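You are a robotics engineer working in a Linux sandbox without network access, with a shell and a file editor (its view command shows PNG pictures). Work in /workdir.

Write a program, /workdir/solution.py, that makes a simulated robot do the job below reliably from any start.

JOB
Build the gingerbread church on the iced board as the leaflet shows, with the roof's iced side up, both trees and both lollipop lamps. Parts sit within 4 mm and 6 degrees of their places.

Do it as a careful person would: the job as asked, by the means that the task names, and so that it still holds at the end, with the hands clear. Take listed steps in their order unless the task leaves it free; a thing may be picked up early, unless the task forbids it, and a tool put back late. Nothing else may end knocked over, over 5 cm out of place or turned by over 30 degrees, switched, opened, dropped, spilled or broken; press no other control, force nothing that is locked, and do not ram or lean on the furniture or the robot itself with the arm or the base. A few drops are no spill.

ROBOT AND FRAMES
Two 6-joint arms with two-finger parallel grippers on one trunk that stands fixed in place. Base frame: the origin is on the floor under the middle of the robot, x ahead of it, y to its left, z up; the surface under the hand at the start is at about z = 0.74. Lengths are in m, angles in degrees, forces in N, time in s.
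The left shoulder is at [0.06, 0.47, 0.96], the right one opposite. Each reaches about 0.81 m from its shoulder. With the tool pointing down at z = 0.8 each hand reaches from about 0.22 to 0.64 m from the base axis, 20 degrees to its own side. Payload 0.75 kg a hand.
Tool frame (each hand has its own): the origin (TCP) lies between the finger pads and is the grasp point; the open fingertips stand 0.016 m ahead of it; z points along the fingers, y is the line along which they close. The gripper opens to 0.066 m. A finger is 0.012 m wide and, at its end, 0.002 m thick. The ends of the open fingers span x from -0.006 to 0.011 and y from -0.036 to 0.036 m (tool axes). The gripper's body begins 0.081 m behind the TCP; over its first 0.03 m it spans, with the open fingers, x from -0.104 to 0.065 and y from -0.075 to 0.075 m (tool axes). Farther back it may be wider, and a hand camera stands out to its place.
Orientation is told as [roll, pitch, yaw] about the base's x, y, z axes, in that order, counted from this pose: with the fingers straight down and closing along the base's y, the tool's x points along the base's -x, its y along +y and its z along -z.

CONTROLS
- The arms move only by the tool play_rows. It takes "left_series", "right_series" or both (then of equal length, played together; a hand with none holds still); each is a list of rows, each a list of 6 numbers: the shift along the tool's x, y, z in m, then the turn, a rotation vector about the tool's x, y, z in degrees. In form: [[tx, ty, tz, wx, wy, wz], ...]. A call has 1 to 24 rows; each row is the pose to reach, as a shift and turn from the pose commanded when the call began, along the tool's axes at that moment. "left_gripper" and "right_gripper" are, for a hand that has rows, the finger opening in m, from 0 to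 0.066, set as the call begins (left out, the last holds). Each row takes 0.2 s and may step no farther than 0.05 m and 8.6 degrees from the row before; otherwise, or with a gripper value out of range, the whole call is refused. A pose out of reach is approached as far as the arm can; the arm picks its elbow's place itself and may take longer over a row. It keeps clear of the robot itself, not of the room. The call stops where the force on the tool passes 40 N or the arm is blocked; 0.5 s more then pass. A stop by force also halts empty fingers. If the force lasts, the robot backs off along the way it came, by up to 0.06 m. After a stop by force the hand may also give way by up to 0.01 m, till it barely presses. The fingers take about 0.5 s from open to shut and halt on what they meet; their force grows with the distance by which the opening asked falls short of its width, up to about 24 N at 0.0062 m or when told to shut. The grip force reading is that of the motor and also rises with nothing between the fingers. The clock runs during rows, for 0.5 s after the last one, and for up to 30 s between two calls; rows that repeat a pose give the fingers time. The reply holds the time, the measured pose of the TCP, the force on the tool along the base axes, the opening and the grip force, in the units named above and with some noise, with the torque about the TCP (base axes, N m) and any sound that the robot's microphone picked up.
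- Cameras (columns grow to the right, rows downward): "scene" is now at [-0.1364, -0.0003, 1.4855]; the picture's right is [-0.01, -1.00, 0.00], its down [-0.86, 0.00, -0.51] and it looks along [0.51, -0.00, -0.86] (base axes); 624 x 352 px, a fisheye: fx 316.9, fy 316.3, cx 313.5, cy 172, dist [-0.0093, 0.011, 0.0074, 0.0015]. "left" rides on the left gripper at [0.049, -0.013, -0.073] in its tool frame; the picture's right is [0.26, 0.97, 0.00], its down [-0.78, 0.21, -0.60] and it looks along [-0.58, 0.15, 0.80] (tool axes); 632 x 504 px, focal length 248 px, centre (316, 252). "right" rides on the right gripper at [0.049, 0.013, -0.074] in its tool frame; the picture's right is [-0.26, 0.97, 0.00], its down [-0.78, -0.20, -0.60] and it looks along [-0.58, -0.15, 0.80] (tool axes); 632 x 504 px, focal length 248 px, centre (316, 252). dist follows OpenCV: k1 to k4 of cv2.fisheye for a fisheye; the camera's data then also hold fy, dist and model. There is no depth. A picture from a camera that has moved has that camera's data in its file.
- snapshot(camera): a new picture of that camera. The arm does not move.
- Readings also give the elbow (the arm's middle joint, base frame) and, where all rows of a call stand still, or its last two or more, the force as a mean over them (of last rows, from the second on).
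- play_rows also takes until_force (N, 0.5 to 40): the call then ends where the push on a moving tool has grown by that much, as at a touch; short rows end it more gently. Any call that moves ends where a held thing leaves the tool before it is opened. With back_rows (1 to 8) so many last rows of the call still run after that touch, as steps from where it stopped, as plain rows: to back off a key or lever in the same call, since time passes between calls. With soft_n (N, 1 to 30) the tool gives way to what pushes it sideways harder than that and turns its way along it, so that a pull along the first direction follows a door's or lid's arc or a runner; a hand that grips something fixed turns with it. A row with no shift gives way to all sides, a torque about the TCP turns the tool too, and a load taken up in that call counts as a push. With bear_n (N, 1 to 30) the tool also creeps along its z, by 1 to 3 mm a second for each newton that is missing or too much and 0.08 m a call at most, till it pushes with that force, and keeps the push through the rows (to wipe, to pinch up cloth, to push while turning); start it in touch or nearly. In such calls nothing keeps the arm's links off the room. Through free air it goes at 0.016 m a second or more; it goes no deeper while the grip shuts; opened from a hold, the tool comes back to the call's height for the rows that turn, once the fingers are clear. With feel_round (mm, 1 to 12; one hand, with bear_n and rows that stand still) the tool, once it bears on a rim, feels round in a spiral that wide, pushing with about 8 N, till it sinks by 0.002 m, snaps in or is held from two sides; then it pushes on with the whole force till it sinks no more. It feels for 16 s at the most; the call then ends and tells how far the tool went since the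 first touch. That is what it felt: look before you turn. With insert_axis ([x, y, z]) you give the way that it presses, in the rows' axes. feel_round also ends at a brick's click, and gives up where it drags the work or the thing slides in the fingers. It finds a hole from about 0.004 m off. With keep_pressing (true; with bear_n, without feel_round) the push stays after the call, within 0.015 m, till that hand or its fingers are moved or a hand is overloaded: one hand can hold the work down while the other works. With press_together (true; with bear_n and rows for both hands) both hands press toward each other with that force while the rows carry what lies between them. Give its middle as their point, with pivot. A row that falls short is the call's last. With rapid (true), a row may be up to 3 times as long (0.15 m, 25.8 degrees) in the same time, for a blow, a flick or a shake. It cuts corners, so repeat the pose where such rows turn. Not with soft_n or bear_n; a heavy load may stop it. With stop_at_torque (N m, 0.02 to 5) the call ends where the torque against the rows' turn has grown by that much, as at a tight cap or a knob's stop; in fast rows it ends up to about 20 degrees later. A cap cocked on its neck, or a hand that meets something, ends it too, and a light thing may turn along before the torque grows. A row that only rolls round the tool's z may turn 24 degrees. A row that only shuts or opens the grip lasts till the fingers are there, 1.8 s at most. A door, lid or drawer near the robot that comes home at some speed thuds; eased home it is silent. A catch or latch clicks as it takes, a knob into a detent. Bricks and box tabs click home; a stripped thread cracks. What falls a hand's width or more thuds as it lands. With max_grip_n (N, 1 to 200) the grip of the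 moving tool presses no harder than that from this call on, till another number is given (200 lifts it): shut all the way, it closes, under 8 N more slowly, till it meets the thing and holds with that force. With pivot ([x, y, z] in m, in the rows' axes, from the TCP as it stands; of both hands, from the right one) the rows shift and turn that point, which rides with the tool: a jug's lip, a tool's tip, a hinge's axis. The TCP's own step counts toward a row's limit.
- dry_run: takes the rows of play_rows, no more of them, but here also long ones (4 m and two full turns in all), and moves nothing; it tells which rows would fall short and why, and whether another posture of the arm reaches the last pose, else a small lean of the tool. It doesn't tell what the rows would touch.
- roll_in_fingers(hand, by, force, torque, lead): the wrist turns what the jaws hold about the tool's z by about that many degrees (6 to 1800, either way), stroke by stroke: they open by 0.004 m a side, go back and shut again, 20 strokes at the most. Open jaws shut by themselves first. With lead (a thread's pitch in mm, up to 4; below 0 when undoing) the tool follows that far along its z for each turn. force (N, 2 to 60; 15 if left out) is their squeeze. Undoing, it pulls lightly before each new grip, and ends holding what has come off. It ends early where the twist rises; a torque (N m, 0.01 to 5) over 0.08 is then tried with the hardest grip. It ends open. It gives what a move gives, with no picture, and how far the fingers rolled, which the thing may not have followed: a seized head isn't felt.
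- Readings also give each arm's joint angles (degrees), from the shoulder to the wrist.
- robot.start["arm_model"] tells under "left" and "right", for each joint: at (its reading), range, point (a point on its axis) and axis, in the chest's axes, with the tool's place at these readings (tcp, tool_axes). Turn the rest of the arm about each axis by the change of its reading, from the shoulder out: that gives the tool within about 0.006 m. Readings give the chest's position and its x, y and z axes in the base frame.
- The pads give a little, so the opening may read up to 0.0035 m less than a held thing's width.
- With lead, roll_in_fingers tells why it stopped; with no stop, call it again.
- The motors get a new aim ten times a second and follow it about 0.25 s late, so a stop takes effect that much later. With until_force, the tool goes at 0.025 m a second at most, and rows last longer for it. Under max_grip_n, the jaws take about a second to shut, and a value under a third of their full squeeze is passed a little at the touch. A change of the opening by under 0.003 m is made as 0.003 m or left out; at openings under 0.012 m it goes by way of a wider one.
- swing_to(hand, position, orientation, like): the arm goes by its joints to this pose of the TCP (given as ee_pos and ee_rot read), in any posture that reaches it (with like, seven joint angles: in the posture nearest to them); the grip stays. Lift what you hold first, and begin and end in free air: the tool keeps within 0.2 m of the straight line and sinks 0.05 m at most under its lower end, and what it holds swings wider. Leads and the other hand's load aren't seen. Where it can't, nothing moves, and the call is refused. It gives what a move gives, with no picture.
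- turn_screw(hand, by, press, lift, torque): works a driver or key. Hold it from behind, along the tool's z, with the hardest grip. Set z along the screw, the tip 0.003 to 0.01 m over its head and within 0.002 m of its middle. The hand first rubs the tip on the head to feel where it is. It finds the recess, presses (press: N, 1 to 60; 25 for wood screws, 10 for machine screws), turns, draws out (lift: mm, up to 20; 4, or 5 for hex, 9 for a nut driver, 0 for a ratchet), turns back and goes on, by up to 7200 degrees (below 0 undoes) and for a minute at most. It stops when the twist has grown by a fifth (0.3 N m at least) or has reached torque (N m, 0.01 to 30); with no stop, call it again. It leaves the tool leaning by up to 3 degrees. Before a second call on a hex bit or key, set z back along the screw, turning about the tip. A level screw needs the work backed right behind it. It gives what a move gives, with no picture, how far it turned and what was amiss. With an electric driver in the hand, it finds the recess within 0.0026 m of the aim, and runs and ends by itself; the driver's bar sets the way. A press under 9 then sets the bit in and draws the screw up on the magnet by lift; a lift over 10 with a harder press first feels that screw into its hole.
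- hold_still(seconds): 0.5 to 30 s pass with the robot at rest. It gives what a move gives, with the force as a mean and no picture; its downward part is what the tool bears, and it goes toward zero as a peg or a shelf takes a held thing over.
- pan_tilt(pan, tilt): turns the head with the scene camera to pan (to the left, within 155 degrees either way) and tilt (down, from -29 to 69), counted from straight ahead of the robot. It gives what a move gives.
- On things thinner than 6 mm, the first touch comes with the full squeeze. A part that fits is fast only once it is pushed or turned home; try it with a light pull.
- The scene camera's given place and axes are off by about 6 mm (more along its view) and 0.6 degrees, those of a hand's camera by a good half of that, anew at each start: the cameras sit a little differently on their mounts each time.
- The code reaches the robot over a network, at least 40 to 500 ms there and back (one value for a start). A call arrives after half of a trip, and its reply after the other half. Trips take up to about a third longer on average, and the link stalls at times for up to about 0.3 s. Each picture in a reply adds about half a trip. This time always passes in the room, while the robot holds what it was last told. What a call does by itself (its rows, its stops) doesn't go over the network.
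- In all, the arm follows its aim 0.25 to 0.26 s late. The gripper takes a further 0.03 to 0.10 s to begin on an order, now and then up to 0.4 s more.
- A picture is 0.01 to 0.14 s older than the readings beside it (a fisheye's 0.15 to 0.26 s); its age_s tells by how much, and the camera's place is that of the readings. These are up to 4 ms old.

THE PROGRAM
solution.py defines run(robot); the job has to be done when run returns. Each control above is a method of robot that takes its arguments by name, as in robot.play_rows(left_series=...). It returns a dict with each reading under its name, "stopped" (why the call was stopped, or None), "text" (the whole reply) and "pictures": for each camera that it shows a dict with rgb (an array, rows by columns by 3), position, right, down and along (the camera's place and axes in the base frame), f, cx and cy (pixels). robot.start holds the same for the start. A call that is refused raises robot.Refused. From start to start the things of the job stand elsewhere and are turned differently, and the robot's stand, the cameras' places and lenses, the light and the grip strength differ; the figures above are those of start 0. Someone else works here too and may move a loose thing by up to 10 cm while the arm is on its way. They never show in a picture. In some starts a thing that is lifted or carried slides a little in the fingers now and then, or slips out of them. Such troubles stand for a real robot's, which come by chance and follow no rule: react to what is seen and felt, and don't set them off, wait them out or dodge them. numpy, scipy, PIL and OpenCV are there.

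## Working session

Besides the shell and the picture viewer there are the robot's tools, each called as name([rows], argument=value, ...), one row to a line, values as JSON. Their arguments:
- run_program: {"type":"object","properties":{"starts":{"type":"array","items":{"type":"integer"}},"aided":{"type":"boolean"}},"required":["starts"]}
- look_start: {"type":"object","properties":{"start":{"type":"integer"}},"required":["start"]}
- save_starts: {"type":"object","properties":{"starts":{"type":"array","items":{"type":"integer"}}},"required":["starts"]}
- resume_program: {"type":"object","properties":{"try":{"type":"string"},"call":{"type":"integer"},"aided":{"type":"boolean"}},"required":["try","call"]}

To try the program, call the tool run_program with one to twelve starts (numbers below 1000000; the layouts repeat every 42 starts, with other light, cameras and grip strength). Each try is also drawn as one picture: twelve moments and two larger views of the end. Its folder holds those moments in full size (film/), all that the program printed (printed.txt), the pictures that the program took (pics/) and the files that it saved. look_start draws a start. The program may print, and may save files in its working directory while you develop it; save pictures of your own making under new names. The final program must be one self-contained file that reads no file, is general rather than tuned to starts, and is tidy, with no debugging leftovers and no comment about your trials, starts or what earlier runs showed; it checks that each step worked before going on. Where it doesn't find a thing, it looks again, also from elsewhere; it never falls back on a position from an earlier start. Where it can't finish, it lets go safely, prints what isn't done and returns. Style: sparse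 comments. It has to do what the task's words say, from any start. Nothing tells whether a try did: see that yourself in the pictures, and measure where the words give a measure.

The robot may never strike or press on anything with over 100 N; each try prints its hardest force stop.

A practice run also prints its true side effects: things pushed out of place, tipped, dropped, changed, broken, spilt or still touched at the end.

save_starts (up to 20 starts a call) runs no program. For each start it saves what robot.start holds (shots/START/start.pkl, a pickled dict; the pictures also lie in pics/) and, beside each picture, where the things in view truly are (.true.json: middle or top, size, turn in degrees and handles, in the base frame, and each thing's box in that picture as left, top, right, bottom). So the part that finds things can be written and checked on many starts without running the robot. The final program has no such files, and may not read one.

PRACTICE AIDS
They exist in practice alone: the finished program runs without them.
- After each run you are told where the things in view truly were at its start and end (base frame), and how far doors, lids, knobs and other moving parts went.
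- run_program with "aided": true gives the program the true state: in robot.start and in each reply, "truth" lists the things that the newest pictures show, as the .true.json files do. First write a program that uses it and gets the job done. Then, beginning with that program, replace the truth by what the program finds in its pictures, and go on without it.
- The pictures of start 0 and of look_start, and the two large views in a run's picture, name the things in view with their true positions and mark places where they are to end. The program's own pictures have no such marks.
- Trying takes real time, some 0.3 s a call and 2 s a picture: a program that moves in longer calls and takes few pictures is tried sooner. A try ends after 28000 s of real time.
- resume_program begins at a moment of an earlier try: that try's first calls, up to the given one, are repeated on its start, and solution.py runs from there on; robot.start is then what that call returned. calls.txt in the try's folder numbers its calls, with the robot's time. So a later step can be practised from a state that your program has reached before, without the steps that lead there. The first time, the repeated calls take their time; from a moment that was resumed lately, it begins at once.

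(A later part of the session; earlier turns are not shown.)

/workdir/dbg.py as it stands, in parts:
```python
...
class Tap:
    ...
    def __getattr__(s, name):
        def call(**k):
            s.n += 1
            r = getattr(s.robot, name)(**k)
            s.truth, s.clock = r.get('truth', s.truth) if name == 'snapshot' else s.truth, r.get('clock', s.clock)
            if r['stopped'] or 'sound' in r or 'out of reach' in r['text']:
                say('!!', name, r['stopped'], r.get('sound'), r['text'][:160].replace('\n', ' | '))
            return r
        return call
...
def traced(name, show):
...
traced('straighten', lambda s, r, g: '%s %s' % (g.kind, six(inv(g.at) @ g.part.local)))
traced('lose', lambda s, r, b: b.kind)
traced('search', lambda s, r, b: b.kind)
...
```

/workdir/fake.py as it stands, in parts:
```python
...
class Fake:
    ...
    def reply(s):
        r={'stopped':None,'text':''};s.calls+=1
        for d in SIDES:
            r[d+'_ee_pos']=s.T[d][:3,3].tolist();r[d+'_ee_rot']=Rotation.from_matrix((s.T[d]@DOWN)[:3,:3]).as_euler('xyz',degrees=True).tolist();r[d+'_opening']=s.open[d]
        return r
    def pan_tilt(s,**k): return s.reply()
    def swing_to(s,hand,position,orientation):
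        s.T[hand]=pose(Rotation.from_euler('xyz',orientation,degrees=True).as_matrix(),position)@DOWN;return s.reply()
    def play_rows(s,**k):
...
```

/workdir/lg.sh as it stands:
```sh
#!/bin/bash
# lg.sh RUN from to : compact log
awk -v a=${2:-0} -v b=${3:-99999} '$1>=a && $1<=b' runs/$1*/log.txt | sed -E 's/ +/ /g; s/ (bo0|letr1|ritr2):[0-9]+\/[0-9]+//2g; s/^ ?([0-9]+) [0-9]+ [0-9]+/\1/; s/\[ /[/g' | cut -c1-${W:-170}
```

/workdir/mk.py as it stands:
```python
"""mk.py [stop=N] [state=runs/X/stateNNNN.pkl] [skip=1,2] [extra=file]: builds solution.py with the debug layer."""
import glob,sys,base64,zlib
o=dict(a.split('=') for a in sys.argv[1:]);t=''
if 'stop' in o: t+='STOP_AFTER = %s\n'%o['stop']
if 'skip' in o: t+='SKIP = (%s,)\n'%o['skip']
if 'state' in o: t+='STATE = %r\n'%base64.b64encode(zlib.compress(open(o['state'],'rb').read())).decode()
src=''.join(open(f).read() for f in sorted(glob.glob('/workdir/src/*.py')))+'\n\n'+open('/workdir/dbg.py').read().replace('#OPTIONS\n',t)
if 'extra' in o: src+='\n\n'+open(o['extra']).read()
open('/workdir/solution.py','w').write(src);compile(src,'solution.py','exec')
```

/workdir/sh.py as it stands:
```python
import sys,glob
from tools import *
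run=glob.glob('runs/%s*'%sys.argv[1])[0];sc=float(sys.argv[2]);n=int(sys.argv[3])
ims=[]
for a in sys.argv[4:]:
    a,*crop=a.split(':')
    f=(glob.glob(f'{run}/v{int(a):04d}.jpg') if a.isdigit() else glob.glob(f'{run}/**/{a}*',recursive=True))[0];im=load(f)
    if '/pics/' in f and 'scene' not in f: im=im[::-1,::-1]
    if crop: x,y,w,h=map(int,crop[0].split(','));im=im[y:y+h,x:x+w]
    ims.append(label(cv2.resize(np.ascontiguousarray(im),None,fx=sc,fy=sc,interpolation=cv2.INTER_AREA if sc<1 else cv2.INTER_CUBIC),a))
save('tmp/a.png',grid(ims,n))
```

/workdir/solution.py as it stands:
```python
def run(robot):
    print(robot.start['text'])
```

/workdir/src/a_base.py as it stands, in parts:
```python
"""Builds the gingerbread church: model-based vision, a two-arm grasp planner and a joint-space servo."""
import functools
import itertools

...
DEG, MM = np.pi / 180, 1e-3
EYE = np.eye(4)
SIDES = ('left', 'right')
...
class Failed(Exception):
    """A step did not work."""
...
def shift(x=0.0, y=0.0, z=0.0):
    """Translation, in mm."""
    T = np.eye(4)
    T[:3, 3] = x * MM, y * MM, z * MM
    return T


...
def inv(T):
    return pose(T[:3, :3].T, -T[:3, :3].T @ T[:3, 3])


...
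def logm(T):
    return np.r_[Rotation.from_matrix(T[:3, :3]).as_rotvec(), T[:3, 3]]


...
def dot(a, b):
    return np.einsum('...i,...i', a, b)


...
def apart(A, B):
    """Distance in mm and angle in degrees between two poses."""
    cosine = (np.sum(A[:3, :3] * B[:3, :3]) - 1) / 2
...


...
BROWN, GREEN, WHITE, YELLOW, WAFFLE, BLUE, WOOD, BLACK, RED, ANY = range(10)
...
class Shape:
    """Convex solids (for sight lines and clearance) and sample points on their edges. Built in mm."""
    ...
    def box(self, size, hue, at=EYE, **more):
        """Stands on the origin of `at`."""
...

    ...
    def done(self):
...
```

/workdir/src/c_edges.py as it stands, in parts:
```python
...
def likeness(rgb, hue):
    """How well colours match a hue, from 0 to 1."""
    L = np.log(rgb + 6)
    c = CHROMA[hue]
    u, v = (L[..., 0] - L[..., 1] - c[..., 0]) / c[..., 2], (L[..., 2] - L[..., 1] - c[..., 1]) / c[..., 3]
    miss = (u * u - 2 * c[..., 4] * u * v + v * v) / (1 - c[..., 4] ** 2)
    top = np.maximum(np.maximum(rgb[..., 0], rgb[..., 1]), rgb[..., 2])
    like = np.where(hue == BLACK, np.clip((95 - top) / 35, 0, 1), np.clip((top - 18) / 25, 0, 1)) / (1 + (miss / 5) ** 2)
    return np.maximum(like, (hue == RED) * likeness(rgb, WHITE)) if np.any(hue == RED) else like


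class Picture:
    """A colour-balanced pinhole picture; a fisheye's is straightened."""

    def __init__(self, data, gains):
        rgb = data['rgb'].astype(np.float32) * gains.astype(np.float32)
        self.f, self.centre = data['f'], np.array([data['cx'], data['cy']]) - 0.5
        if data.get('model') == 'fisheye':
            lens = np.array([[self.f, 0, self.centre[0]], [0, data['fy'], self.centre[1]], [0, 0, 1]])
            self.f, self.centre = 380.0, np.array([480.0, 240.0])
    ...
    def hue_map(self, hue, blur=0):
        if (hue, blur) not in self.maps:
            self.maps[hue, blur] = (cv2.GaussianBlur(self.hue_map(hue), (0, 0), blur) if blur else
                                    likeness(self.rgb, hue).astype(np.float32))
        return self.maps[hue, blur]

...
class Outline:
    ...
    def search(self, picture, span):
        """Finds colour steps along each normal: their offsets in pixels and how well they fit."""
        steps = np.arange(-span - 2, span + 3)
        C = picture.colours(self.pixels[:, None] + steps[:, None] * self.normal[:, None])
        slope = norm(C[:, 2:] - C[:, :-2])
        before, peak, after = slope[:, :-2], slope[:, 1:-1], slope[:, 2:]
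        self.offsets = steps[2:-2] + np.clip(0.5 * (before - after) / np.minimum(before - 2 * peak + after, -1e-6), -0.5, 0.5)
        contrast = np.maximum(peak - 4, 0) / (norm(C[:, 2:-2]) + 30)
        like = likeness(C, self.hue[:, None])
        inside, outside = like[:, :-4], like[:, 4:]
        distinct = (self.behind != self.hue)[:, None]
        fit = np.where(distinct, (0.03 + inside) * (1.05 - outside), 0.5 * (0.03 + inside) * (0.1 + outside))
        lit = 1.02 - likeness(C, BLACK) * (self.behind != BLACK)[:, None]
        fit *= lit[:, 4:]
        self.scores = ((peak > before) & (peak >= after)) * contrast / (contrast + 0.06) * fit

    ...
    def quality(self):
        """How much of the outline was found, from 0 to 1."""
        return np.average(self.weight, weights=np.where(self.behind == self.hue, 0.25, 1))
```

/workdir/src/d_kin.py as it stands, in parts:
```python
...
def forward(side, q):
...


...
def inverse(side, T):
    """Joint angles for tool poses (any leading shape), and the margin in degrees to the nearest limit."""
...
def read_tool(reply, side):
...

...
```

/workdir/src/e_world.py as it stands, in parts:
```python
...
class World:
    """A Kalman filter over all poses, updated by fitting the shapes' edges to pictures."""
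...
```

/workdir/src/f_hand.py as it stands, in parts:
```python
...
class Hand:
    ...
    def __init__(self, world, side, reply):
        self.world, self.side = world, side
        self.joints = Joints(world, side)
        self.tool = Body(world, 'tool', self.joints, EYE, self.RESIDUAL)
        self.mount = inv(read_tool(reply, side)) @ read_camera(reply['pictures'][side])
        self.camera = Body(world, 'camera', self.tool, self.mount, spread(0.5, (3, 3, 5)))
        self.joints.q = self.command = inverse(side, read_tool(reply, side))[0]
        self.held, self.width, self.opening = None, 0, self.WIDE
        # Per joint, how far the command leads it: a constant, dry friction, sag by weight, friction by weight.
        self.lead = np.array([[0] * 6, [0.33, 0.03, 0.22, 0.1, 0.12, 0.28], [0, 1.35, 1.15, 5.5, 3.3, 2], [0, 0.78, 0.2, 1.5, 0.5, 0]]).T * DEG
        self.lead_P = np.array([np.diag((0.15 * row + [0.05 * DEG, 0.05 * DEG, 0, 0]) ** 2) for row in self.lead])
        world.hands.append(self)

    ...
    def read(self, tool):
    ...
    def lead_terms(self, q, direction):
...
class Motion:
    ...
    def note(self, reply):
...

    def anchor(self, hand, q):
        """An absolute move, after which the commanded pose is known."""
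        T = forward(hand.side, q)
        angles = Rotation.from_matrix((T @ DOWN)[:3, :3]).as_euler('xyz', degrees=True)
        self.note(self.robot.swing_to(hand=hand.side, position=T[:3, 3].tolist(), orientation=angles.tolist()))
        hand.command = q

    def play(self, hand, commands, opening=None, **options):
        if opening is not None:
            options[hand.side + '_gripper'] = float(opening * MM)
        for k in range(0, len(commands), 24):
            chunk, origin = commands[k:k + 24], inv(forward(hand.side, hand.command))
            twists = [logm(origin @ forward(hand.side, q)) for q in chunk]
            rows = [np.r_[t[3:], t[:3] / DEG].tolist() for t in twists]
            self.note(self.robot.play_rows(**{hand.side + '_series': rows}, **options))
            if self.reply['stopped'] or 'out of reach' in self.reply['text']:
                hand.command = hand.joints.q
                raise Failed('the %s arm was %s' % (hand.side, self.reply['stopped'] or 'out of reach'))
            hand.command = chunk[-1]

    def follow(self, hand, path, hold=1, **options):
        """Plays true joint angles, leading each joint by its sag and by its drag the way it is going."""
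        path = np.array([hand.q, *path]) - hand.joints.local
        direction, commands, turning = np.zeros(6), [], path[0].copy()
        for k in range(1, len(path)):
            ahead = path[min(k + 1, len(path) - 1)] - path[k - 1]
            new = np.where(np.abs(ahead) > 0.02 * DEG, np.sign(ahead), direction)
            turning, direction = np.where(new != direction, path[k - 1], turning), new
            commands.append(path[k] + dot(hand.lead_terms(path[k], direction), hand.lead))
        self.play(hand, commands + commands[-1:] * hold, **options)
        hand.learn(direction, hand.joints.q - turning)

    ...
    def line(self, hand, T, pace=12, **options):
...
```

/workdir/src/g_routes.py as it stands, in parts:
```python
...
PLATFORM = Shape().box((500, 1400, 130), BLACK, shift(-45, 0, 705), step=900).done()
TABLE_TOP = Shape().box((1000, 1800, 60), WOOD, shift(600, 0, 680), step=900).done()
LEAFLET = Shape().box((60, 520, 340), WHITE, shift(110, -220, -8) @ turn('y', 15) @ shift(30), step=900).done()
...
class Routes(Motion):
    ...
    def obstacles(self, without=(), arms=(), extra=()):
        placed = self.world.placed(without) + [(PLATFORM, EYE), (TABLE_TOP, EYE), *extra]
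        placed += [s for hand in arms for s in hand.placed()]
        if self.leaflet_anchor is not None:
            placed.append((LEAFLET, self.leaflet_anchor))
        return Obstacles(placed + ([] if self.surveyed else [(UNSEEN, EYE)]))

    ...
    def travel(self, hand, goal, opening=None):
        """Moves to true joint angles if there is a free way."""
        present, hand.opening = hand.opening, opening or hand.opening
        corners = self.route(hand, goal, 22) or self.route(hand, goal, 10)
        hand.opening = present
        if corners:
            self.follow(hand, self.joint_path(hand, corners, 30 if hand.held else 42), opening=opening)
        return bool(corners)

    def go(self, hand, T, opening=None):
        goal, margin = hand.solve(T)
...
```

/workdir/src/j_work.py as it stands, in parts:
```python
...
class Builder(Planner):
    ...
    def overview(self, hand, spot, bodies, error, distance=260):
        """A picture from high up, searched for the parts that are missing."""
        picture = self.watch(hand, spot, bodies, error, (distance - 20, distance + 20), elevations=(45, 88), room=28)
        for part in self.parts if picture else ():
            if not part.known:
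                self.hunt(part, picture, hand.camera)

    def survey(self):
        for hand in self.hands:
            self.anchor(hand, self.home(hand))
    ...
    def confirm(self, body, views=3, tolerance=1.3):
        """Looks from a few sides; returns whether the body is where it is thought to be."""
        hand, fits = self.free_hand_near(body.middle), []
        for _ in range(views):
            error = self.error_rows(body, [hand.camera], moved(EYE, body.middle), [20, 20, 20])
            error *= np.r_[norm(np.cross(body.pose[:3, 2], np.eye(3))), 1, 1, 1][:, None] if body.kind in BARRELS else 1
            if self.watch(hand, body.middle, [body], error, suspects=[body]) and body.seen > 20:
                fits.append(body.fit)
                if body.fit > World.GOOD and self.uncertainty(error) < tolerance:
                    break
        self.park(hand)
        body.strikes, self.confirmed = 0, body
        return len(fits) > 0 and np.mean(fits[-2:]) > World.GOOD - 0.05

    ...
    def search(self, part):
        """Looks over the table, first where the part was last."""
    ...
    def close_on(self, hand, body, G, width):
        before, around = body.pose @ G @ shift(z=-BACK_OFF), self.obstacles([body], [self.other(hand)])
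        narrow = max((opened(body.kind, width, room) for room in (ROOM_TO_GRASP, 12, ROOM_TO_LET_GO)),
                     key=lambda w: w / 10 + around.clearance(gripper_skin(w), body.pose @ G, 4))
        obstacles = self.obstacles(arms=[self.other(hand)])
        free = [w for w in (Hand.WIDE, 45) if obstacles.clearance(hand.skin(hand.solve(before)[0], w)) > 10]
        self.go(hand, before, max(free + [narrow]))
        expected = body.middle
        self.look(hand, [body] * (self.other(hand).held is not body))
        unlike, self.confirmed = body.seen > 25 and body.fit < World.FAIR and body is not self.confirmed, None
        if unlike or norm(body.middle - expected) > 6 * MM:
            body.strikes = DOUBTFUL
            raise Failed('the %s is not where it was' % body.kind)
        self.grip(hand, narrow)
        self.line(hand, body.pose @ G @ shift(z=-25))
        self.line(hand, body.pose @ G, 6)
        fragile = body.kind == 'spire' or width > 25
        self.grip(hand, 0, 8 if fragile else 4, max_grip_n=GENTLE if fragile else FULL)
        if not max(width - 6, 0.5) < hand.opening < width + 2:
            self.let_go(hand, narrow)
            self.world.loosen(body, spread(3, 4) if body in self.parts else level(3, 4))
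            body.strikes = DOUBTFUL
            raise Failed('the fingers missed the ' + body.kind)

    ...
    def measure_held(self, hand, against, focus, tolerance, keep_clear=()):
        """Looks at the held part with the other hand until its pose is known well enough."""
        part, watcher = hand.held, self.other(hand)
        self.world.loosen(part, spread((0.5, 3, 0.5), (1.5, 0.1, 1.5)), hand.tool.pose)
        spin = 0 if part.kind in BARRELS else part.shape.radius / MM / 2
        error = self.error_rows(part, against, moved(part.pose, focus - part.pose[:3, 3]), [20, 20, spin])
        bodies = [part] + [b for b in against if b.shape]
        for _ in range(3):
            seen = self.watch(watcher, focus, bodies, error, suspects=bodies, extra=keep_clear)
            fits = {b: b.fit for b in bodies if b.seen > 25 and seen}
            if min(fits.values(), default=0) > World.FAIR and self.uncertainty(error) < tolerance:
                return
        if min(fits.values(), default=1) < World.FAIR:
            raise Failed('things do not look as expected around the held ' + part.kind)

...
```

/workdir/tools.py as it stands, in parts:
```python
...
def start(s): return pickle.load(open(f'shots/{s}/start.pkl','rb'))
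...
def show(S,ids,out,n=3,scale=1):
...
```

```bash
cd /workdir && python3 - <<'E'
s=open('src/f_hand.py').read()
s=s.replace("self.held, self.width, self.opening = None, 0, self.WIDE","self.held, self.width, self.opening, self.adrift = None, 0, self.WIDE, False")
a=s.index("    def anchor(");b=s.index("    def follow(")
s=s[:a]+'''    def anchor(self, hand, q):
        """An absolute move, after which the commanded pose is known."""
        hand.command, hand.adrift = q + dot(hand.lead_terms(q, np.zeros(6)), hand.lead), True
        T = forward(hand.side, hand.command)
        angles = Rotation.from_matrix((T @ DOWN)[:3, :3]).as_euler('xyz', degrees=True)
        like = np.insert(q * READING_SIGN[hand.side] / DEG, 2, 0)
        with contextlib.suppress(self.robot.Refused):
            self.note(self.robot.swing_to(hand=hand.side, position=T[:3, 3].tolist(), orientation=angles.tolist(), like=like.tolist()))
            hand.adrift = bool(self.reply['stopped'])

    def play(self, hand, commands, opening=None, **options):
        if opening is not None:
            options[hand.side + '_gripper'] = float(opening * MM)
        for k in range(0, len(commands), 24):
            chunk, origin = commands[k:k + 24], inv(forward(hand.side, hand.command))
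            twists = [logm(origin @ forward(hand.side, q)) for q in chunk]
            rows = [np.r_[t[3:], t[:3] / DEG].tolist() for t in twists]
            try:
                self.note(self.robot.play_rows(**{hand.side + '_series': rows}, **options))
                trouble = self.reply['stopped'] or ('out of reach' if 'out of reach' in self.reply['text'] else None)
            except self.robot.Refused as refusal:
                trouble = str(refusal)
            if trouble:
                self.anchor(hand, hand.joints.q)
                raise Failed('the %s arm stopped: %s' % (hand.side, trouble))
            hand.command = chunk[-1]

'''+s[b:]
open('src/f_hand.py','w').write(s)
s=open('src/a_base.py').read()
s=s.replace("import functools\n","import contextlib\nimport functools\n")
open('src/a_base.py','w').write(s)
s=open('src/g_routes.py').read()
s=s.replace("TABLE_TOP = ","MAST = Shape().box((300, 400, 900), BLACK, shift(-180, 0, 800), step=900).done()\nTABLE_TOP = ")
s=s.replace("[(PLATFORM, EYE), (TABLE_TOP, EYE), *extra]","[(PLATFORM, EYE), (MAST, EYE), (TABLE_TOP, EYE), *extra]")
s=s.replace("""opening=opening)
        return bool(corners)""","""opening=opening)
            if hand.adrift or apart(forward(hand.side, goal), forward(hand.side, hand.q))[0] > 8:
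                self.anchor(hand, goal - hand.joints.local)
        return bool(corners)""")
open('src/g_routes.py','w').write(s)
s=open('src/j_work.py').read()
s=s.replace("""        self.line(hand, body.pose @ G @ shift(z=-25))
        self.line(hand, body.pose @ G, 6)
""","""        for _ in range(3):
            self.line(hand, body.pose @ G @ shift(z=-22))
            self.line(hand, body.pose @ G, 6)
            if apart(hand.tool.pose, body.pose @ G)[0] < 3:
                break
""")
open('src/j_work.py','w').write(s)
s=open('dbg.py').read()
s=s.replace("r['text'][:160].replace('\\n', ' | '))","[l for l in r['text'].split('\\n') if not l.startswith(('left_', 'right_', 'chest', 'head', 'clock', 'left joints', 'right joints'))], r['left_ee_pos'], r['right_ee_pos'])")
s=s.replace("traced('lose'","traced('anchor', lambda s, r, h, q: '%s adrift %s off %s' % (h.side, h.adrift, (h.joints.q - q) / DEG))\ntraced('lose'")
open('dbg.py','w').write(s)
s=open('fake.py').read()
s=s.replace("def swing_to(s,hand,position,orientation):","def swing_to(s,hand,position,orientation,like):")
open('fake.py','w').write(s)
E
python3 - <<'E'
import sys;sys.path.insert(0,'/workdir')
from dev import *
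for n in (0,5):
  st=start(n)
  for side in SIDES: print(np.insert(inverse(side,read_tool(st,side))[0]*READING_SIGN[side]/DEG,2,0),st[side+'_joint angles'])
r={'left_ee_pos':[0.0895, 0.0261, 1.0402],'left_ee_rot':[10.3, 60.3, 178.4],'right_ee_pos':[0.2548, -0.0861, 0.9741],'right_ee_rot':[-6.6, 6.9, -26.1]}
for side in SIDES: print(np.insert(inverse(side,read_tool(r,side))[0]*READING_SIGN[side]/DEG,2,0))
E
```

```text
[41.81 12.67  0.   83.6  -0.   84.93 41.6 ] [41.8, 12.7, 0.0, 83.6, 0.0, 85.0, 41.6]
[53.86 26.32  0.   57.09  0.06 97.87 53.86] [53.9, 26.4, 0.0, 57.0, 0.1, 98.0, 53.8]
[40.93 10.41  0.   93.35 -0.02 77.45 40.73] [41.0, 10.4, 0.0, 93.3, 0.0, 77.5, 40.7]
[53.55 24.32  0.   71.91  0.04 85.04 53.13] [53.6, 24.3, 0.0, 71.9, 0.0, 85.1, 53.1]
[109.15  16.43   0.    91.7  -60.56  86.06 -65.59]
[60.13 20.02  0.   79.66  6.41 87.42 85.15]
```

```bash
cd /workdir && python3 mk.py state=runs/026_start0/state0275.pkl
```

```text
(no output)
```

resume_program(try="026_start0", call=275, aided=true)

```text
start 0: the program ran to its end; ended at 2931 s after 703 calls; force stops 0; side effects: none; picture: runs/028_start0/film.png
truly, at the start (base frame, m): iced cake board middle [0.511, 0.036, 0.751], turned -91.0 degrees; gingerbread gable middle [0.56, 0.43, 0.804], turned 0.0 degrees; nave wall middle [0.56, 0.296, 0.781], turned 0.0 degrees; roof panel middle [0.39, 0.43, 0.785], turned 0.0 degrees; tower wall middle [0.594, -0.174, 0.81], turned 2.0 degrees; tower wall middle [0.598, -0.308, 0.81], turned 2.0 degrees; cookie tree half middle [0.479, -0.178, 0.779], turned 2.0 degrees; cookie tree half middle [0.483, -0.312, 0.785], turned 2.0 degrees; lollipop middle [0.306, 0.5, 0.746], turned 135.0 degrees; gingerbread gable middle [0.56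, 0.364, 0.804], turned 0.0 degrees; nave wall middle [0.56, 0.23, 0.781], turned 0.0 degrees; roof panel middle [0.39, 0.364, 0.785], turned 0.0 degrees; tower wall middle [0.596, -0.24, 0.81], turned 2.0 degrees; tower wall middle [0.6, -0.374, 0.81], turned 2.0 degrees; cookie tree half middle [0.481, -0.244, 0.779], turned 2.0 degrees; cookie tree half middle [0.486, -0.378, 0.785], turned 2.0 degrees
truly, at the end (base frame, m): iced cake board middle [0.406, 0.048, 0.751], turned -83.0 degrees; gingerbread gable middle [0.448, -0.049, 0.806], turned -173.0 degrees; nave wall middle [0.402, 0.001, 0.783], turned -84.0 degrees; roof panel middle [0.412, 0.002, 0.836], turned -83.0 degrees; tower wall middle [0.429, 0.106, 0.812], turned 7.0 degrees; tower wall middle [0.447, 0.129, 0.812], turned 95.0 degrees; cookie tree half middle [0.479, -0.178, 0.779], turned 2.0 degrees; cookie tree half middle [0.483, -0.312, 0.785], turned 2.0 degrees; lollipop middle [0.306, 0.5, 0.746], turned 135.0 degrees; gingerbread gable middle [0.435, 0.061, 0.806], turned -173.0 degrees; nave wall middle [0.481, 0.011, 0.783], turned -84.0 degrees; roof panel middle [0.471, 0.009, 0.836], turned 97.0 degrees; tower wall middle [0.425, 0.145, 0.812], turned -174.0 degrees; tower wall middle [0.408, 0.124, 0.812], turned 94.0 degrees; cookie tree half middle [0.481, -0.244, 0.779], turned 2.0 degrees; cookie tree half middle [0.486, -0.378, 0.785], turned 2.0 degrees
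Trying again: a upper tower wall was not found
Trying again: a upper tower wall was not found
Trying again: a upper tower wall was not found
Trying again: a upper tower wall was not found
Trying again: a upper tower wall was not found
Trying again: a upper tower wall was not found
Traceback (most recent call last):
  File "solution.py", line 2014, in run
    builder.build()
    ~~~~~~~~~~~~~^^
  File "solution.py", line 1836, in build
    raise Failed('the %s could not be put in its place' % goal.kind)
<run_path>.Failed: the upper tower wall could not be put in its place

calls 978 real 1148 s cpu 406
```

```bash
cd /workdir && W=175 ./lg.sh 028 275 470 | grep -v " line \| grip \|uncertainty\|checkpoint\| look "; W=200 ./lg.sh 028 345 400 | grep -v " grip \|uncertainty\|checkpoint" | cut -c1-170 | tail -42
```

```text
275 ===== 7 upper tower wall
275 plan r [-24. 0. 85.] dir [0.87 -0. -0.5 ] > l [-2. 0. 121.] dir [-0.26 0. -0.97] release [0.0 0.0 0.0 mm 0.0 -0.0 -180.0 deg] 
282 take upper tower wall [0.2 0.0 0.5 mm 0.0 0.0 -0.0 deg] (6.8s)
283 plan r [-24. -0. 84.] dir [0.87 -0. -0.5 ] > l [-2. -0. 121.] dir [-0.26 0. -0.97] release [0.0 0.0 0.0 mm -0.0 0.0 180.0 deg] 
288 measure_held upper tower wall in hand [-23.6 0.1 84.2 mm 155.8 0.1 90.1 deg] true-est [-4.65 -3.07 -0.69] (4.5s)
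295 take upper tower wall [0.7 0.0 2.2 mm -0.0 -0.1 0.0 deg] (9.0s)
299 plan l [-3. 0. 119.] dir [-0.26 0. -0.97] release [0.0 0.0 0.0 mm -0.0 0.0 180.0 deg] 
309 measure_held upper tower wall in hand [-3.0 0.6 118.8 mm -0.1 -164.9 -0.2 deg] true-est [-5.04 -3.17 0.17] (15.1s)
319 placed 7 upper tower wall [0.0 0.6 -0.3 mm -0.9 -0.1 -2.5 deg] true-est [-4.39 -3.15 -0.09]
327 confirm upper tower wall True true-est [-5.18 -3.66 -0.37] (5.5s)
327 ===== 8 roof panel
327 plan l [-3. 0. 61.] dir [0. -0. -1.] release [-0.0 0.0 0.4 mm 1.0 -0.0 0.0 deg] 
334 take roof panel [-0.1 -0.0 0.6 mm -0.0 -0.1 0.0 deg] (6.0s)
335 plan l [-3. 0. 60.] dir [-0. -0. -1.] release [0.0 0.0 0.4 mm 1.0 -0.0 0.0 deg] 
343 measure_held roof panel in hand [-3.4 -0.4 58.6 mm 179.6 0.4 -1.4 deg] true-est [-2.66 -3.93 -1.22] (16.0s)
350 placed 8 roof panel [-0.2 -0.1 0.6 mm -0.2 0.1 -0.3 deg] true-est [-4.74 -4.56 -0.23]
354 ===== 9 roof panel
354 plan l [-27. 0. 71.] dir [0.26 -0. -0.97] release [-0.0 0.1 -0.4 mm 18.0 -0.0 -0.0 deg] 
360 take roof panel [-2.6 0.0 0.6 mm -0.0 -0.1 -0.0 deg] (4.1s)
361 plan l [-24. 0. 71.] dir [0.26 -0. -0.97] release [0.0 0.1 -0.4 mm 18.0 -0.0 -0.0 deg] 
369 measure_held roof panel in hand [-25.2 -0.0 71.4 mm 0.4 164.6 0.2 deg] true-est [-5.03 -3.5 0.02] (15.6s)
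376 placed 9 roof panel [0.3 2.3 0.2 mm 0.3 0.1 -0.6 deg] true-est [-5.33 -3.82 1.51]
378 ===== 10 cap
381 confirm cap True true-est None 
381 plan r [-0. -16. 13.] dir [0. 0.71 -0.71] release [0.0 0.0 0.0 mm -0.0 0.0 90.0 deg] 
387 take cap [-0.2 -0.0 -0.4 mm -0.0 -0.1 0.0 deg] (6.2s)
388 plan r [-0. -16. 14.] dir [-0. 0.71 -0.71] release [0.0 0.0 0.0 mm 0.0 -0.0 90.0 deg] 
393 measure_held cap in hand [-0.3 -16.1 13.4 mm -99.7 100.7 43.3 deg] true-est None (8.0s)
400 placed 10 cap [-1.4 3.5 0.7 mm -0.5 0.1 -1.7 deg] true-est None
405 confirm cap True true-est None (4.1s)
411 take cap [-0.4 0.0 0.1 mm -0.0 -0.1 0.0 deg] (6.9s)
417 straighten cap [0.5 1.5 0.8 mm 0.2 -1.8 -1.3 deg] (13.0s)
418 ===== 11 candy cane
418 plan l [-7. 0. 8.] dir [0.87 -0. -0.5 ] release [-6.0 0.0 0.0 mm 180.0 -0.0 0.0 deg] (11.0s)
424 take candy cane [0.9 -0.0 1.0 mm 0.0 0.2 0.0 deg] (6.8s)
425 plan l [-7. -0. 6.] dir [0.86 -0. -0.5 ] release [-6.0 0.0 0.0 mm 180.0 -0.0 -0.0 deg] 
439 measure_held candy cane in hand [-6.8 -0.0 6.4 mm -0.0 120.2 -0.0 deg] true-est None (36.1s)
446 placed 11 candy cane [-0.3 1.6 1.3 mm 0.3 -0.5 0.1 deg] true-est None
456 confirm upper tower wall False true-est [-5.34 -3.56 -0.08] (15.8s)
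456 lose upper tower wall 
456 ===== 7 upper tower wall
345 line l off [-0.4 -1.0 2.8 mm 0.1 0.1 0.1 deg] f [-0.1 -0.2 3.7] part [0.9 -0.6 1.7 mm -0.1 0.1 0.1 deg] 
348 line l off [-0.0 0.8 1.9 mm -0.1 -0.0 0.1 deg] f [4.5 -8.3 -3. ] 
349 look r bo0:66/212 nawa3:56/97 nawa4:49/162 ga5:58/58 ga6:41/208 ropa7:81/122 lotrha14:67/164 
350 look l bo0:47/127 nawa3:11/144 nawa4:57/117 ga5:34/31 ropa7:59/119 
350 placed 8 roof panel [-0.2 -0.1 0.6 mm -0.2 0.1 -0.3 deg] true-est [-4.74 -4.56 -0.23]
354 ===== 9 roof panel
354 plan l [-27. 0. 71.] dir [0.26 -0. -0.97] release [-0.0 0.1 -0.4 mm 18.0 -0.0 -0.0 deg] 
356 look l letr1:59/291 ropa8:59/238 caca9:66/113 lo21:77/102 lo22:51/99 
358 line l off [1.3 1.8 -0.8 mm 0.1 -0.2 -0.2 deg] f [-4.3 1.6 2.4] 
359 line l off [2.1 -0.8 0.2 mm -0.0 -0.1 -0.3 deg] f [-3.2 1.1 3. ] 
360 take roof panel [-2.6 0.0 0.6 mm -0.0 -0.1 -0.0 deg] (4.1s)
361 line l off [0.0 0.2 -1.1 mm 0.2 -0.1 0.3 deg] f [0.7 0.5 -5.3] 
361 plan l [-24. 0. 71.] dir [0.26 -0. -0.97] release [0.0 0.1 -0.4 mm 18.0 -0.0 -0.0 deg] 
364 look l bo0:50/224 nawa3:55/26 nawa4:22/127 ga5:47/129 ropa7:54/158 ropa8:47/122 uptowa12:59/25 
366 look r bo0:62/272 nawa4:48/72 ga5:72/69 ga6:32/54 ropa8:80/197 lotowa10:66/104 lotowa11:58/212 uptowa12:80/39 uptowa13:58/93 ca19:74/204 
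369 look r bo0:65/135 nawa3:35/10 nawa4:53/146 ga5:53/105 ga6:45/110 ropa7:55/219 ropa8:80/186 lotowa10:86/12 uptowa13:21/22 lotrha15:78/49 ca19:77/143 sp20:83/65 
369 measure_held roof panel in hand [-25.2 -0.0 71.4 mm 0.4 164.6 0.2 deg] true-est [-5.03 -3.5 0.02] (15.6s)
370 line l off [0.3 0.9 1.6 mm -0.0 -0.3 -0.1 deg] f [6.9 -4.4 -3. ] part [-0.8 0.8 15.5 mm 0.3 -0.1 -0.1 deg] 
371 line l off [1.1 -0.5 1.6 mm -0.4 -0.3 0.0 deg] f [2.2 -1.8 4.4] part [1.1 1.4 0.6 mm 0.3 -0.4 0.0 deg] 
374 line l off [-0.6 0.6 -0.4 mm 0.1 0.1 -0.0 deg] f [-9.1 6.5 -0.7] 
375 look r bo0:59/167 nawa3:45/10 nawa4:69/35 ga5:56/24 ga6:57/39 ropa7:57/222 ropa8:46/209 lotowa10:86/17 lotrha15:75/53 ca19:78/142 sp20:81/62 
376 look l bo0:59/269 nawa3:55/26 nawa4:64/33 ga5:60/54 ropa7:51/194 ropa8:55/224 lotowa10:57/30 uptowa12:33/22 uptowa13:58/32 lotrha14:74/18 ca19:69/17 
376 placed 9 roof panel [0.3 2.3 0.2 mm 0.3 0.1 -0.6 deg] true-est [-5.33 -3.82 1.51]
378 ===== 10 cap
380 look r ritr2:72/370 ga6:68/59 ropa7:42/30 lotrha14:82/121 lotrha15:80/85 uptrha16:74/99 uptrha17:74/121 ca19:67/178 sp20:75/69 
381 confirm cap True true-est None 
381 plan r [-0. -16. 13.] dir [0. 0.71 -0.71] release [0.0 0.0 0.0 mm -0.0 0.0 90.0 deg] 
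383 look r bo0:63/34 nawa3:75/27 nawa4:62/53 lotrha14:76/123 lotrha15:75/116 uptrha16:76/117 uptrha17:75/39 ca19:74/143 sp20:87/28 
385 line r off [-0.7 -1.0 0.5 mm -0.3 -0.1 -0.0 deg] f [-2.6 -4.1 4. ] 
386 line r off [-0.5 1.4 1.9 mm -0.1 -0.0 0.2 deg] f [-2.5 -2.6 2.9] 
387 take cap [-0.2 -0.0 -0.4 mm -0.0 -0.1 0.0 deg] (6.2s)
388 line r off [-0.2 -0.6 -0.7 mm -0.1 0.1 -0.2 deg] f [2.9 4.4 -3.9] 
388 plan r [-0. -16. 14.] dir [-0. 0.71 -0.71] release [0.0 0.0 0.0 mm 0.0 -0.0 90.0 deg] 
391 look r letr1:66/311 ropa7:35/14 caca9:68/16 lotowa10:66/143 lotowa11:65/87 uptowa12:31/100 uptowa13:35/85 ca19:57/114 
393 look l bo0:66/60 ga6:34/18 ropa7:54/51 caca9:73/151 lotowa10:50/16 lotowa11:39/140 uptowa12:56/140 uptowa13:62/114 ca19:69/137 
393 measure_held cap in hand [-0.3 -16.1 13.4 mm -99.7 100.7 43.3 deg] true-est None (8.0s)
394 line r off [-0.1 0.4 1.8 mm -0.1 0.1 -0.1 deg] f [10.8 11.7 -2.2] part [-0.3 -0.1 10.8 mm -0.1 -0.1 -0.0 deg] 
395 line r off [0.1 1.8 1.6 mm 0.5 0.4 -0.4 deg] f [5.3 6.8 5.4] part [-1.9 0.4 -0.2 mm -0.3 0.6 -0.4 deg] 
398 line r off [0.0 -1.0 0.6 mm -0.2 0.1 0.0 deg] f [7.6 8.3 -1.9] 
399 look l bo0:66/57 ga6:33/25 ropa7:53/75 ropa8:37/46 caca9:73/147 lotowa11:27/88 uptowa12:55/101 uptowa13:61/88 ca19:68/184 
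400 look r bo0:55/13 ropa7:44/78 ropa8:35/45 lotowa10:82/66 lotowa11:78/10 uptowa12:42/42 uptowa13:25/52 ca19:63/180 
400 placed 10 cap [-1.4 3.5 0.7 mm -0.5 0.1 -1.7 deg] true-est None
```

```bash
cd /workdir && W=200 ./lg.sh 028 425 456 | grep -v " grip \|checkpoint" | cut -c1-190; ls runs/028*/v04[45]*; python3 st.py 028 418 456; python3 sh.py 028 0.62 2 445 451 453 455
```

```text
425 line l off [0.9 0.0 0.4 mm -0.1 -0.2 -0.1 deg] f [-0.4 0.2 -2.8] 
425 plan l [-7. -0. 6.] dir [0.86 -0. -0.5 ] release [-6.0 0.0 0.0 mm 180.0 -0.0 -0.0 deg] 
428 look l bo0:71/78 ga6:66/27 ropa7:66/96 ropa8:64/53 caca9:39/74 lotowa10:72/10 uptowa13:43/29 lotrha14:72/13 ca19:73/62 
432 look r bo0:65/75 nawa4:46/92 ga5:64/80 ropa7:49/71 ropa8:58/148 caca9:25/112 uptowa12:12/34 uptowa13:19/31 lotrha14:74/99 
437 look r bo0:73/33 nawa3:69/89 ga6:12/26 ropa7:74/141 ropa8:46/161 caca9:28/109 lotowa10:59/87 lotowa11:83/41 uptowa12:23/16 uptowa13:28/36 ca19:58/71 
439 look r bo0:73/110 nawa3:81/28 nawa4:62/50 ga5:74/40 ga6:41/65 ropa7:58/76 ropa8:53/177 caca9:39/116 lotowa10:46/99 lotowa11:60/91 uptowa12:39/19 uptowa13:39/40 ca19:69/87 (4.3s)
439 uncertainty 3.17 
439 measure_held candy cane in hand [-6.8 -0.0 6.4 mm -0.0 120.2 -0.0 deg] true-est None (36.1s)
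440 line l off [-0.0 -0.2 -2.9 mm 0.3 0.4 0.1 deg] f [1.3 -1.6 1.9] part [0.2 -0.1 9.1 mm -0.4 0.3 0.1 deg] 
441 line l off [-0.4 -0.2 2.0 mm -0.1 0.2 0.3 deg] f [-4.5 3.9 3.7] part [0.2 -0.4 -0.0 mm -0.2 -0.1 0.3 deg] 
444 line l off [-1.5 1.2 -0.7 mm 0.3 0.1 -0.2 deg] f [6.4 -5.9 -0.1] 
445 look r bo0:73/112 nawa3:84/27 nawa4:72/41 ga5:78/35 ga6:45/58 ropa7:74/22 ropa8:56/120 caca9:47/69 lotowa10:49/101 lotowa11:60/92 uptowa12:58/18 uptowa13:43/41 ca19:71/81 
446 look l bo0:69/92 ga6:65/26 ropa7:58/87 ropa8:61/101 caca9:54/128 lotowa10:75/30 uptowa13:22/43 ca19:70/131 
446 placed 11 candy cane [-0.3 1.6 1.3 mm 0.3 -0.5 0.1 deg] true-est None
451 look l bo0:56/49 nawa4:43/49 ga5:77/49 ropa7:22/50 ropa8:67/116 caca9:67/170 lotowa10:69/109 lotowa11:51/125 uptowa12:69/97 uptowa13:45/130 ca19:73/199 
453 look l bo0:69/252 nawa4:45/94 ga5:77/77 ga6:74/18 ropa8:48/32 lotowa10:61/127 lotowa11:34/204 uptowa12:64/161 uptowa13:45/207 ca19:53/186 
455 look l bo0:67/277 nawa4:51/91 ga5:78/70 ga6:77/13 ropa8:45/52 caca9:54/21 lotowa10:61/156 lotowa11:40/187 uptowa12:66/130 uptowa13:42/183 ca19:70/180 
456 confirm upper tower wall False true-est [-5.34 -3.56 -0.08] (15.8s)
456 lose upper tower wall 
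456 ===== 7 upper tower wall
runs/028_start0/v0445.jpg
runs/028_start0/v0446.jpg
runs/028_start0/v0451.jpg
runs/028_start0/v0453.jpg
runs/028_start0/v0455.jpg
runs/028_start0/v0458.jpg
418 [13, 14, 11, 12, 18, 19, 20, 21, 15, 16, 27, None, None, None, None, None, None, None, None, None]
   11 nave wall [ 0.73  0.59 -0.44] [ 0.02 -0.03 -0.73] sd [0.09 0.11 0.13] [0.11 0.1  0.07]
   12 nave wall [ 0.86  0.03 -0.46] [ 0.36 -0.02 -0.55] sd [0.1  0.11 0.12] [0.12 0.11 0.08]
   13 gable [ 0.43 -0.54 -0.46] [-0.2  -0.03 -0.08] sd [0.2  0.24 0.28] [0.21 0.19 0.15]
   14 gable [-0.13  0.8  -0.87] [ 1.13 -0.09  0.67] sd [0.25 0.39 0.3 ] [0.37 0.23 0.25]
   15 roof panel [-0.14  0.2   0.33] [-0.05  0.24 -0.23] sd [0.14 0.15 0.18] [0.13 0.12 0.1 ]
   16 roof panel [0.32 2.28 0.07] [ 0.3   0.08 -0.35] sd [0.19 0.22 0.22] [0.23 0.17 0.13]
   18 lower tower wall [ 0.58 -0.15 -0.52] [-0.13 -0.2   0.12] sd [0.49 0.56 0.45] [0.35 0.28 0.49]
   19 lower tower wall [ 1.83  0.05 -0.94] [ 0.22 -0.49  1.15] sd [0.51 0.44 0.47] [0.26 0.28 0.48]
   20 upper tower wall [-0.44  0.87 -0.75] [ 0.41 -0.16 -2.69] sd [0.37 0.46 0.5 ] [0.29 0.22 0.46]
   21 upper tower wall [-0.33  2.47 -0.21] [-0.   -0.04 -3.1 ] sd [0.4  0.51 0.58] [0.37 0.3  0.56]
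   27 cap [0.49 1.47 0.77] [ 0.2 -1.8 -1.3] sd [0.3  0.29 0.46] [0.88 0.78 0.4 ]
456 [13, 14, 11, 12, 18, 19, 20, None, 15, 16, 27, 17, None, None, None, None, None, None, None, None]
   11 nave wall [ 0.72  0.6  -0.45] [ 0.02 -0.   -0.72] sd [0.09 0.11 0.13] [0.11 0.1  0.07]
   12 nave wall [ 0.8   0.15 -0.45] [ 0.45  0.01 -0.61] sd [0.09 0.1  0.11] [0.11 0.11 0.07]
   13 gable [ 0.78 -0.55 -0.46] [-0.15  0.02 -0.07] sd [0.21 0.35 0.36] [0.41 0.23 0.34]
   14 gable [-0.06  0.67 -0.52] [1.49 0.31 1.05] sd [0.25 0.34 0.35] [0.41 0.29 0.24]
   15 roof panel [-0.28  0.19  0.35] [-0.02  0.23 -0.21] sd [0.11 0.13 0.17] [0.12 0.1  0.09]
   16 roof panel [0.37 1.97 0.58] [ 0.43  0.   -0.21] sd [0.11 0.16 0.12] [0.18 0.1  0.1 ]
   17 candy cane [-0.53  1.6   1.51] [ 0.26 -0.41  0.05] sd [0.24 0.21 0.24] [0.15 0.23 1.49]
   18 lower tower wall [ 0.49  0.06 -0.27] [-0.14 -0.18  0.17] sd [0.26 0.3  0.22] [0.16 0.17 0.4 ]
   19 lower tower wall [ 1.74 -0.4  -0.43] [ 0.3  -0.48  0.35] sd [0.34 0.29 0.33] [0.17 0.2  0.35]
   20 upper tower wall [-0.49  1.04 -0.51] [ 0.49 -0.11 -2.85] sd [0.23 0.35 0.3 ] [0.21 0.15 0.4 ]
   27 cap [0.5  1.49 0.59] [ 0.21 -0.23 -0.9 ] sd [0.16 0.18 0.17] [0.2  0.18 0.21]
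```

View /workdir/tmp/a.png

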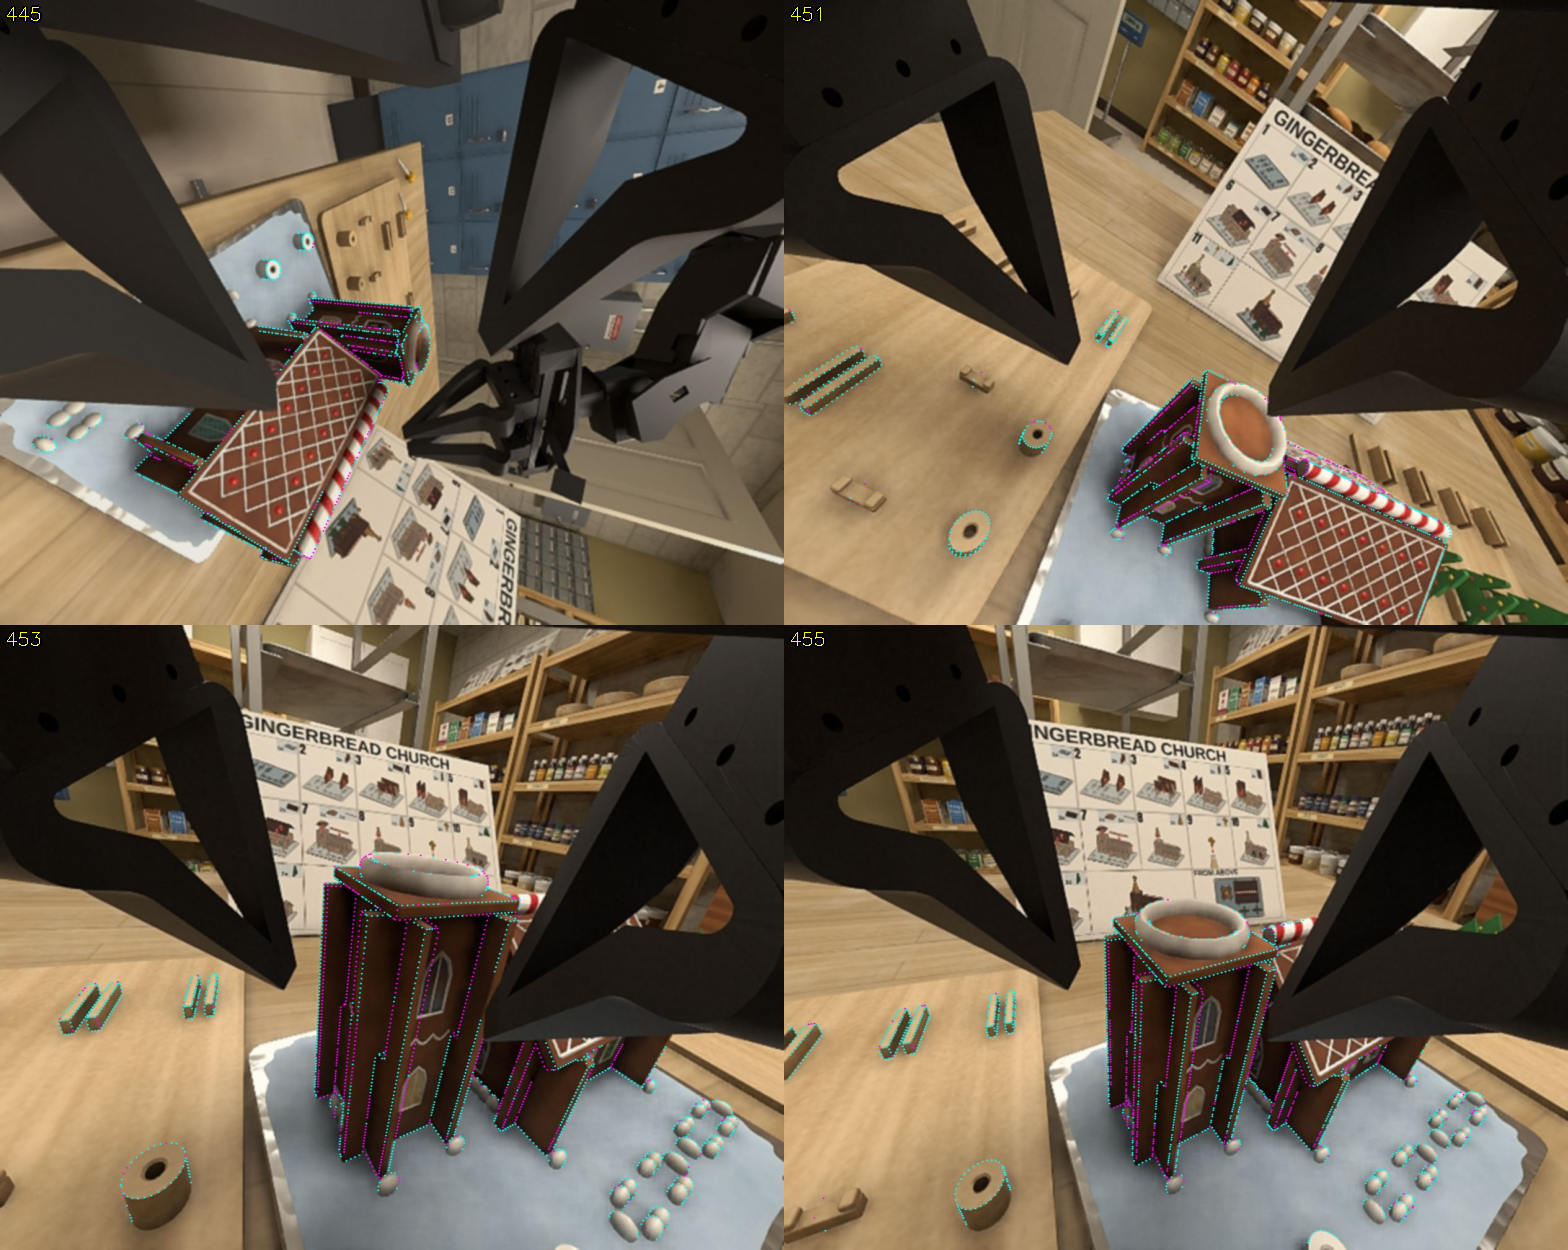

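```bash
cd /workdir && python3 - <<'E'
s=open('src/c_edges.py').read()
s=s.replace("""    like = np.where(hue == BLACK, np.clip((95 - top) / 35, 0, 1), np.clip((top - 18) / 25, 0, 1)) / (1 + (miss / 5) ** 2)
    return np.maximum(like, (hue == RED) * likeness(rgb, WHITE)) if np.any(hue == RED) else like
""","""    return np.where(hue == BLACK, np.clip((95 - top) / 35, 0, 1), np.clip((top - 18) / 25, 0, 1)) / (1 + (miss / 5) ** 2)
""")
s=s.replace("""            self.maps[hue, blur] = (cv2.GaussianBlur(self.hue_map(hue), (0, 0), blur) if blur else
                                    likeness(self.rgb, hue).astype(np.float32))
""","""            self.maps[hue, blur] = (cv2.GaussianBlur(self.hue_map(hue), (0, 0), blur) if blur else
                                    np.max([likeness(self.rgb, h) for h in stripes(hue)], axis=0).astype(np.float32))
""")
s=s.replace("class Picture:","""def stripes(hue):
    return [hue, np.where(hue == RED, WHITE, hue)] if np.any(hue == RED) else [hue]


class Picture:""")
s=s.replace("""        like = likeness(C, self.hue[:, None])
        inside, outside = like[:, :-4], like[:, 4:]
        distinct = (self.behind != self.hue)[:, None]
        fit = np.where(distinct, (0.03 + inside) * (1.05 - outside), 0.5 * (0.03 + inside) * (0.1 + outside))
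        lit = 1.02 - likeness(C, BLACK) * (self.behind != BLACK)[:, None]
        fit *= lit[:, 4:]
""","""        like = np.array([likeness(C, hue[:, None]) for hue in stripes(self.hue)])
        inside, outside, distinct = like[..., :-4], like[..., 4:], (self.behind != self.hue)[:, None]
        fit = np.max((0.03 + inside) * np.where(distinct, 1.05 - outside, 0.05 + 0.5 * outside), axis=0)
        fit *= 1.02 - likeness(C[:, 4:], BLACK) * (self.behind != BLACK)[:, None]
        self.plausible = ~distinct[:, 0] * np.maximum(inside[0, :, span], likeness(C[:, span], BLACK))
""")
s=s.replace('''        """How much of the outline was found, from 0 to 1."""
        return np.average(self.weight, weights=np.where(self.behind == self.hue, 0.25, 1))''','''        """How much of the outline was found, from 0 to 1; an edge before its own hue need not show."""
        return np.average(np.maximum(self.weight, 0.5 * self.plausible), weights=np.where(self.behind == self.hue, 0.25, 1))''')
open('src/c_edges.py','w').write(s)
s=open('src/j_work.py').read()
s=s.replace("return len(fits) > 0 and np.mean(fits[-2:]) > World.GOOD - 0.05","if body.parent is self.board:\n            return not fits or max(fits) > World.FAIR + 0.05\n        return len(fits) > 0 and np.mean(fits[-2:]) > World.GOOD - 0.05")
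s=s.replace("""        if not part.known:
            self.search(part)
""","""        if not part.known:
            goal.setbacks += 2
            self.search(part)
            goal.setbacks -= 2
""")
open('src/j_work.py','w').write(s)
E
python3 t3.py 1 2 && python3 mk.py state=runs/028_start0/state0418.pkl
```

```text
1 3 l 0.66 n=1431 [-1.4  1.6 -1. ] 1.7s r 0.68 n=1220 [-1.2  1.4 -1.3] 1.2s
2 3 l 0.61 n=841 [-1.4  1.2 -0.1] 0.9s r 0.72 n=1195 [-3.   1.2 -2. ] 1.7s
```

resume_program(try="028_start0", call=418, aided=true)

```text
start 0: the program ran to its end; ended at 2234 s after 422 calls; force stops 0; side effects: none; picture: runs/029_start0/film.png
truly, at the start (base frame, m): iced cake board middle [0.511, 0.036, 0.751], turned -91.0 degrees; gingerbread gable middle [0.56, 0.43, 0.804], turned 0.0 degrees; nave wall middle [0.56, 0.296, 0.781], turned 0.0 degrees; roof panel middle [0.39, 0.43, 0.785], turned 0.0 degrees; tower wall middle [0.594, -0.174, 0.81], turned 2.0 degrees; tower wall middle [0.598, -0.308, 0.81], turned 2.0 degrees; cookie tree half middle [0.479, -0.178, 0.779], turned 2.0 degrees; cookie tree half middle [0.483, -0.312, 0.785], turned 2.0 degrees; lollipop middle [0.306, 0.5, 0.746], turned 135.0 degrees; gingerbread gable middle [0.56, 0.364, 0.804], turned 0.0 degrees; nave wall middle [0.56, 0.23, 0.781], turned 0.0 degrees; roof panel middle [0.39, 0.364, 0.785], turned 0.0 degrees; tower wall middle [0.596, -0.24, 0.81], turned 2.0 degrees; tower wall middle [0.6, -0.374, 0.81], turned 2.0 degrees; cookie tree half middle [0.481, -0.244, 0.779], turned 2.0 degrees; cookie tree half middle [0.486, -0.378, 0.785], turned 2.0 degrees
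truly, at the end (base frame, m): iced cake board middle [0.404, 0.048, 0.751], turned -83.0 degrees; gingerbread gable middle [0.446, -0.048, 0.806], turned -173.0 degrees; nave wall middle [0.4, 0.002, 0.783], turned -84.0 degrees; roof panel middle [0.41, 0.003, 0.836], turned -83.0 degrees; tower wall middle [0.427, 0.106, 0.812], turned 8.0 degrees; cookie tree half middle [0.34, 0.02, 0.781], turned 97.0 degrees; cookie tree half middle [0.339, 0.019, 0.787], turned -171.0 degrees; lollipop middle [0.327, 0.152, 0.784], turned -36.0 degrees; nave wall middle [0.48, 0.011, 0.783], turned -83.0 degrees; tower wall middle [0.423, 0.146, 0.812], turned -173.0 degrees; tower wall middle [0.406, 0.124, 0.812], turned 95.0 degrees; cookie tree half middle [0.348, -0.058, 0.781], turned 97.0 degrees; cookie tree half middle [0.348, -0.059, 0.787], turned -173.0 degrees; lollipop middle [0.336, 0.091, 0.784], turned 158.0 degrees; peppermint stick middle [0.439, 0.004, 0.868], turned 97.0 degrees; tower cap middle [0.426, 0.124, 0.878], turned 8.0 degrees
Trying again: the lollipop is not where it was
Trying again: the lollipop is not where it was
calls 840 real 641 s cpu 185
```

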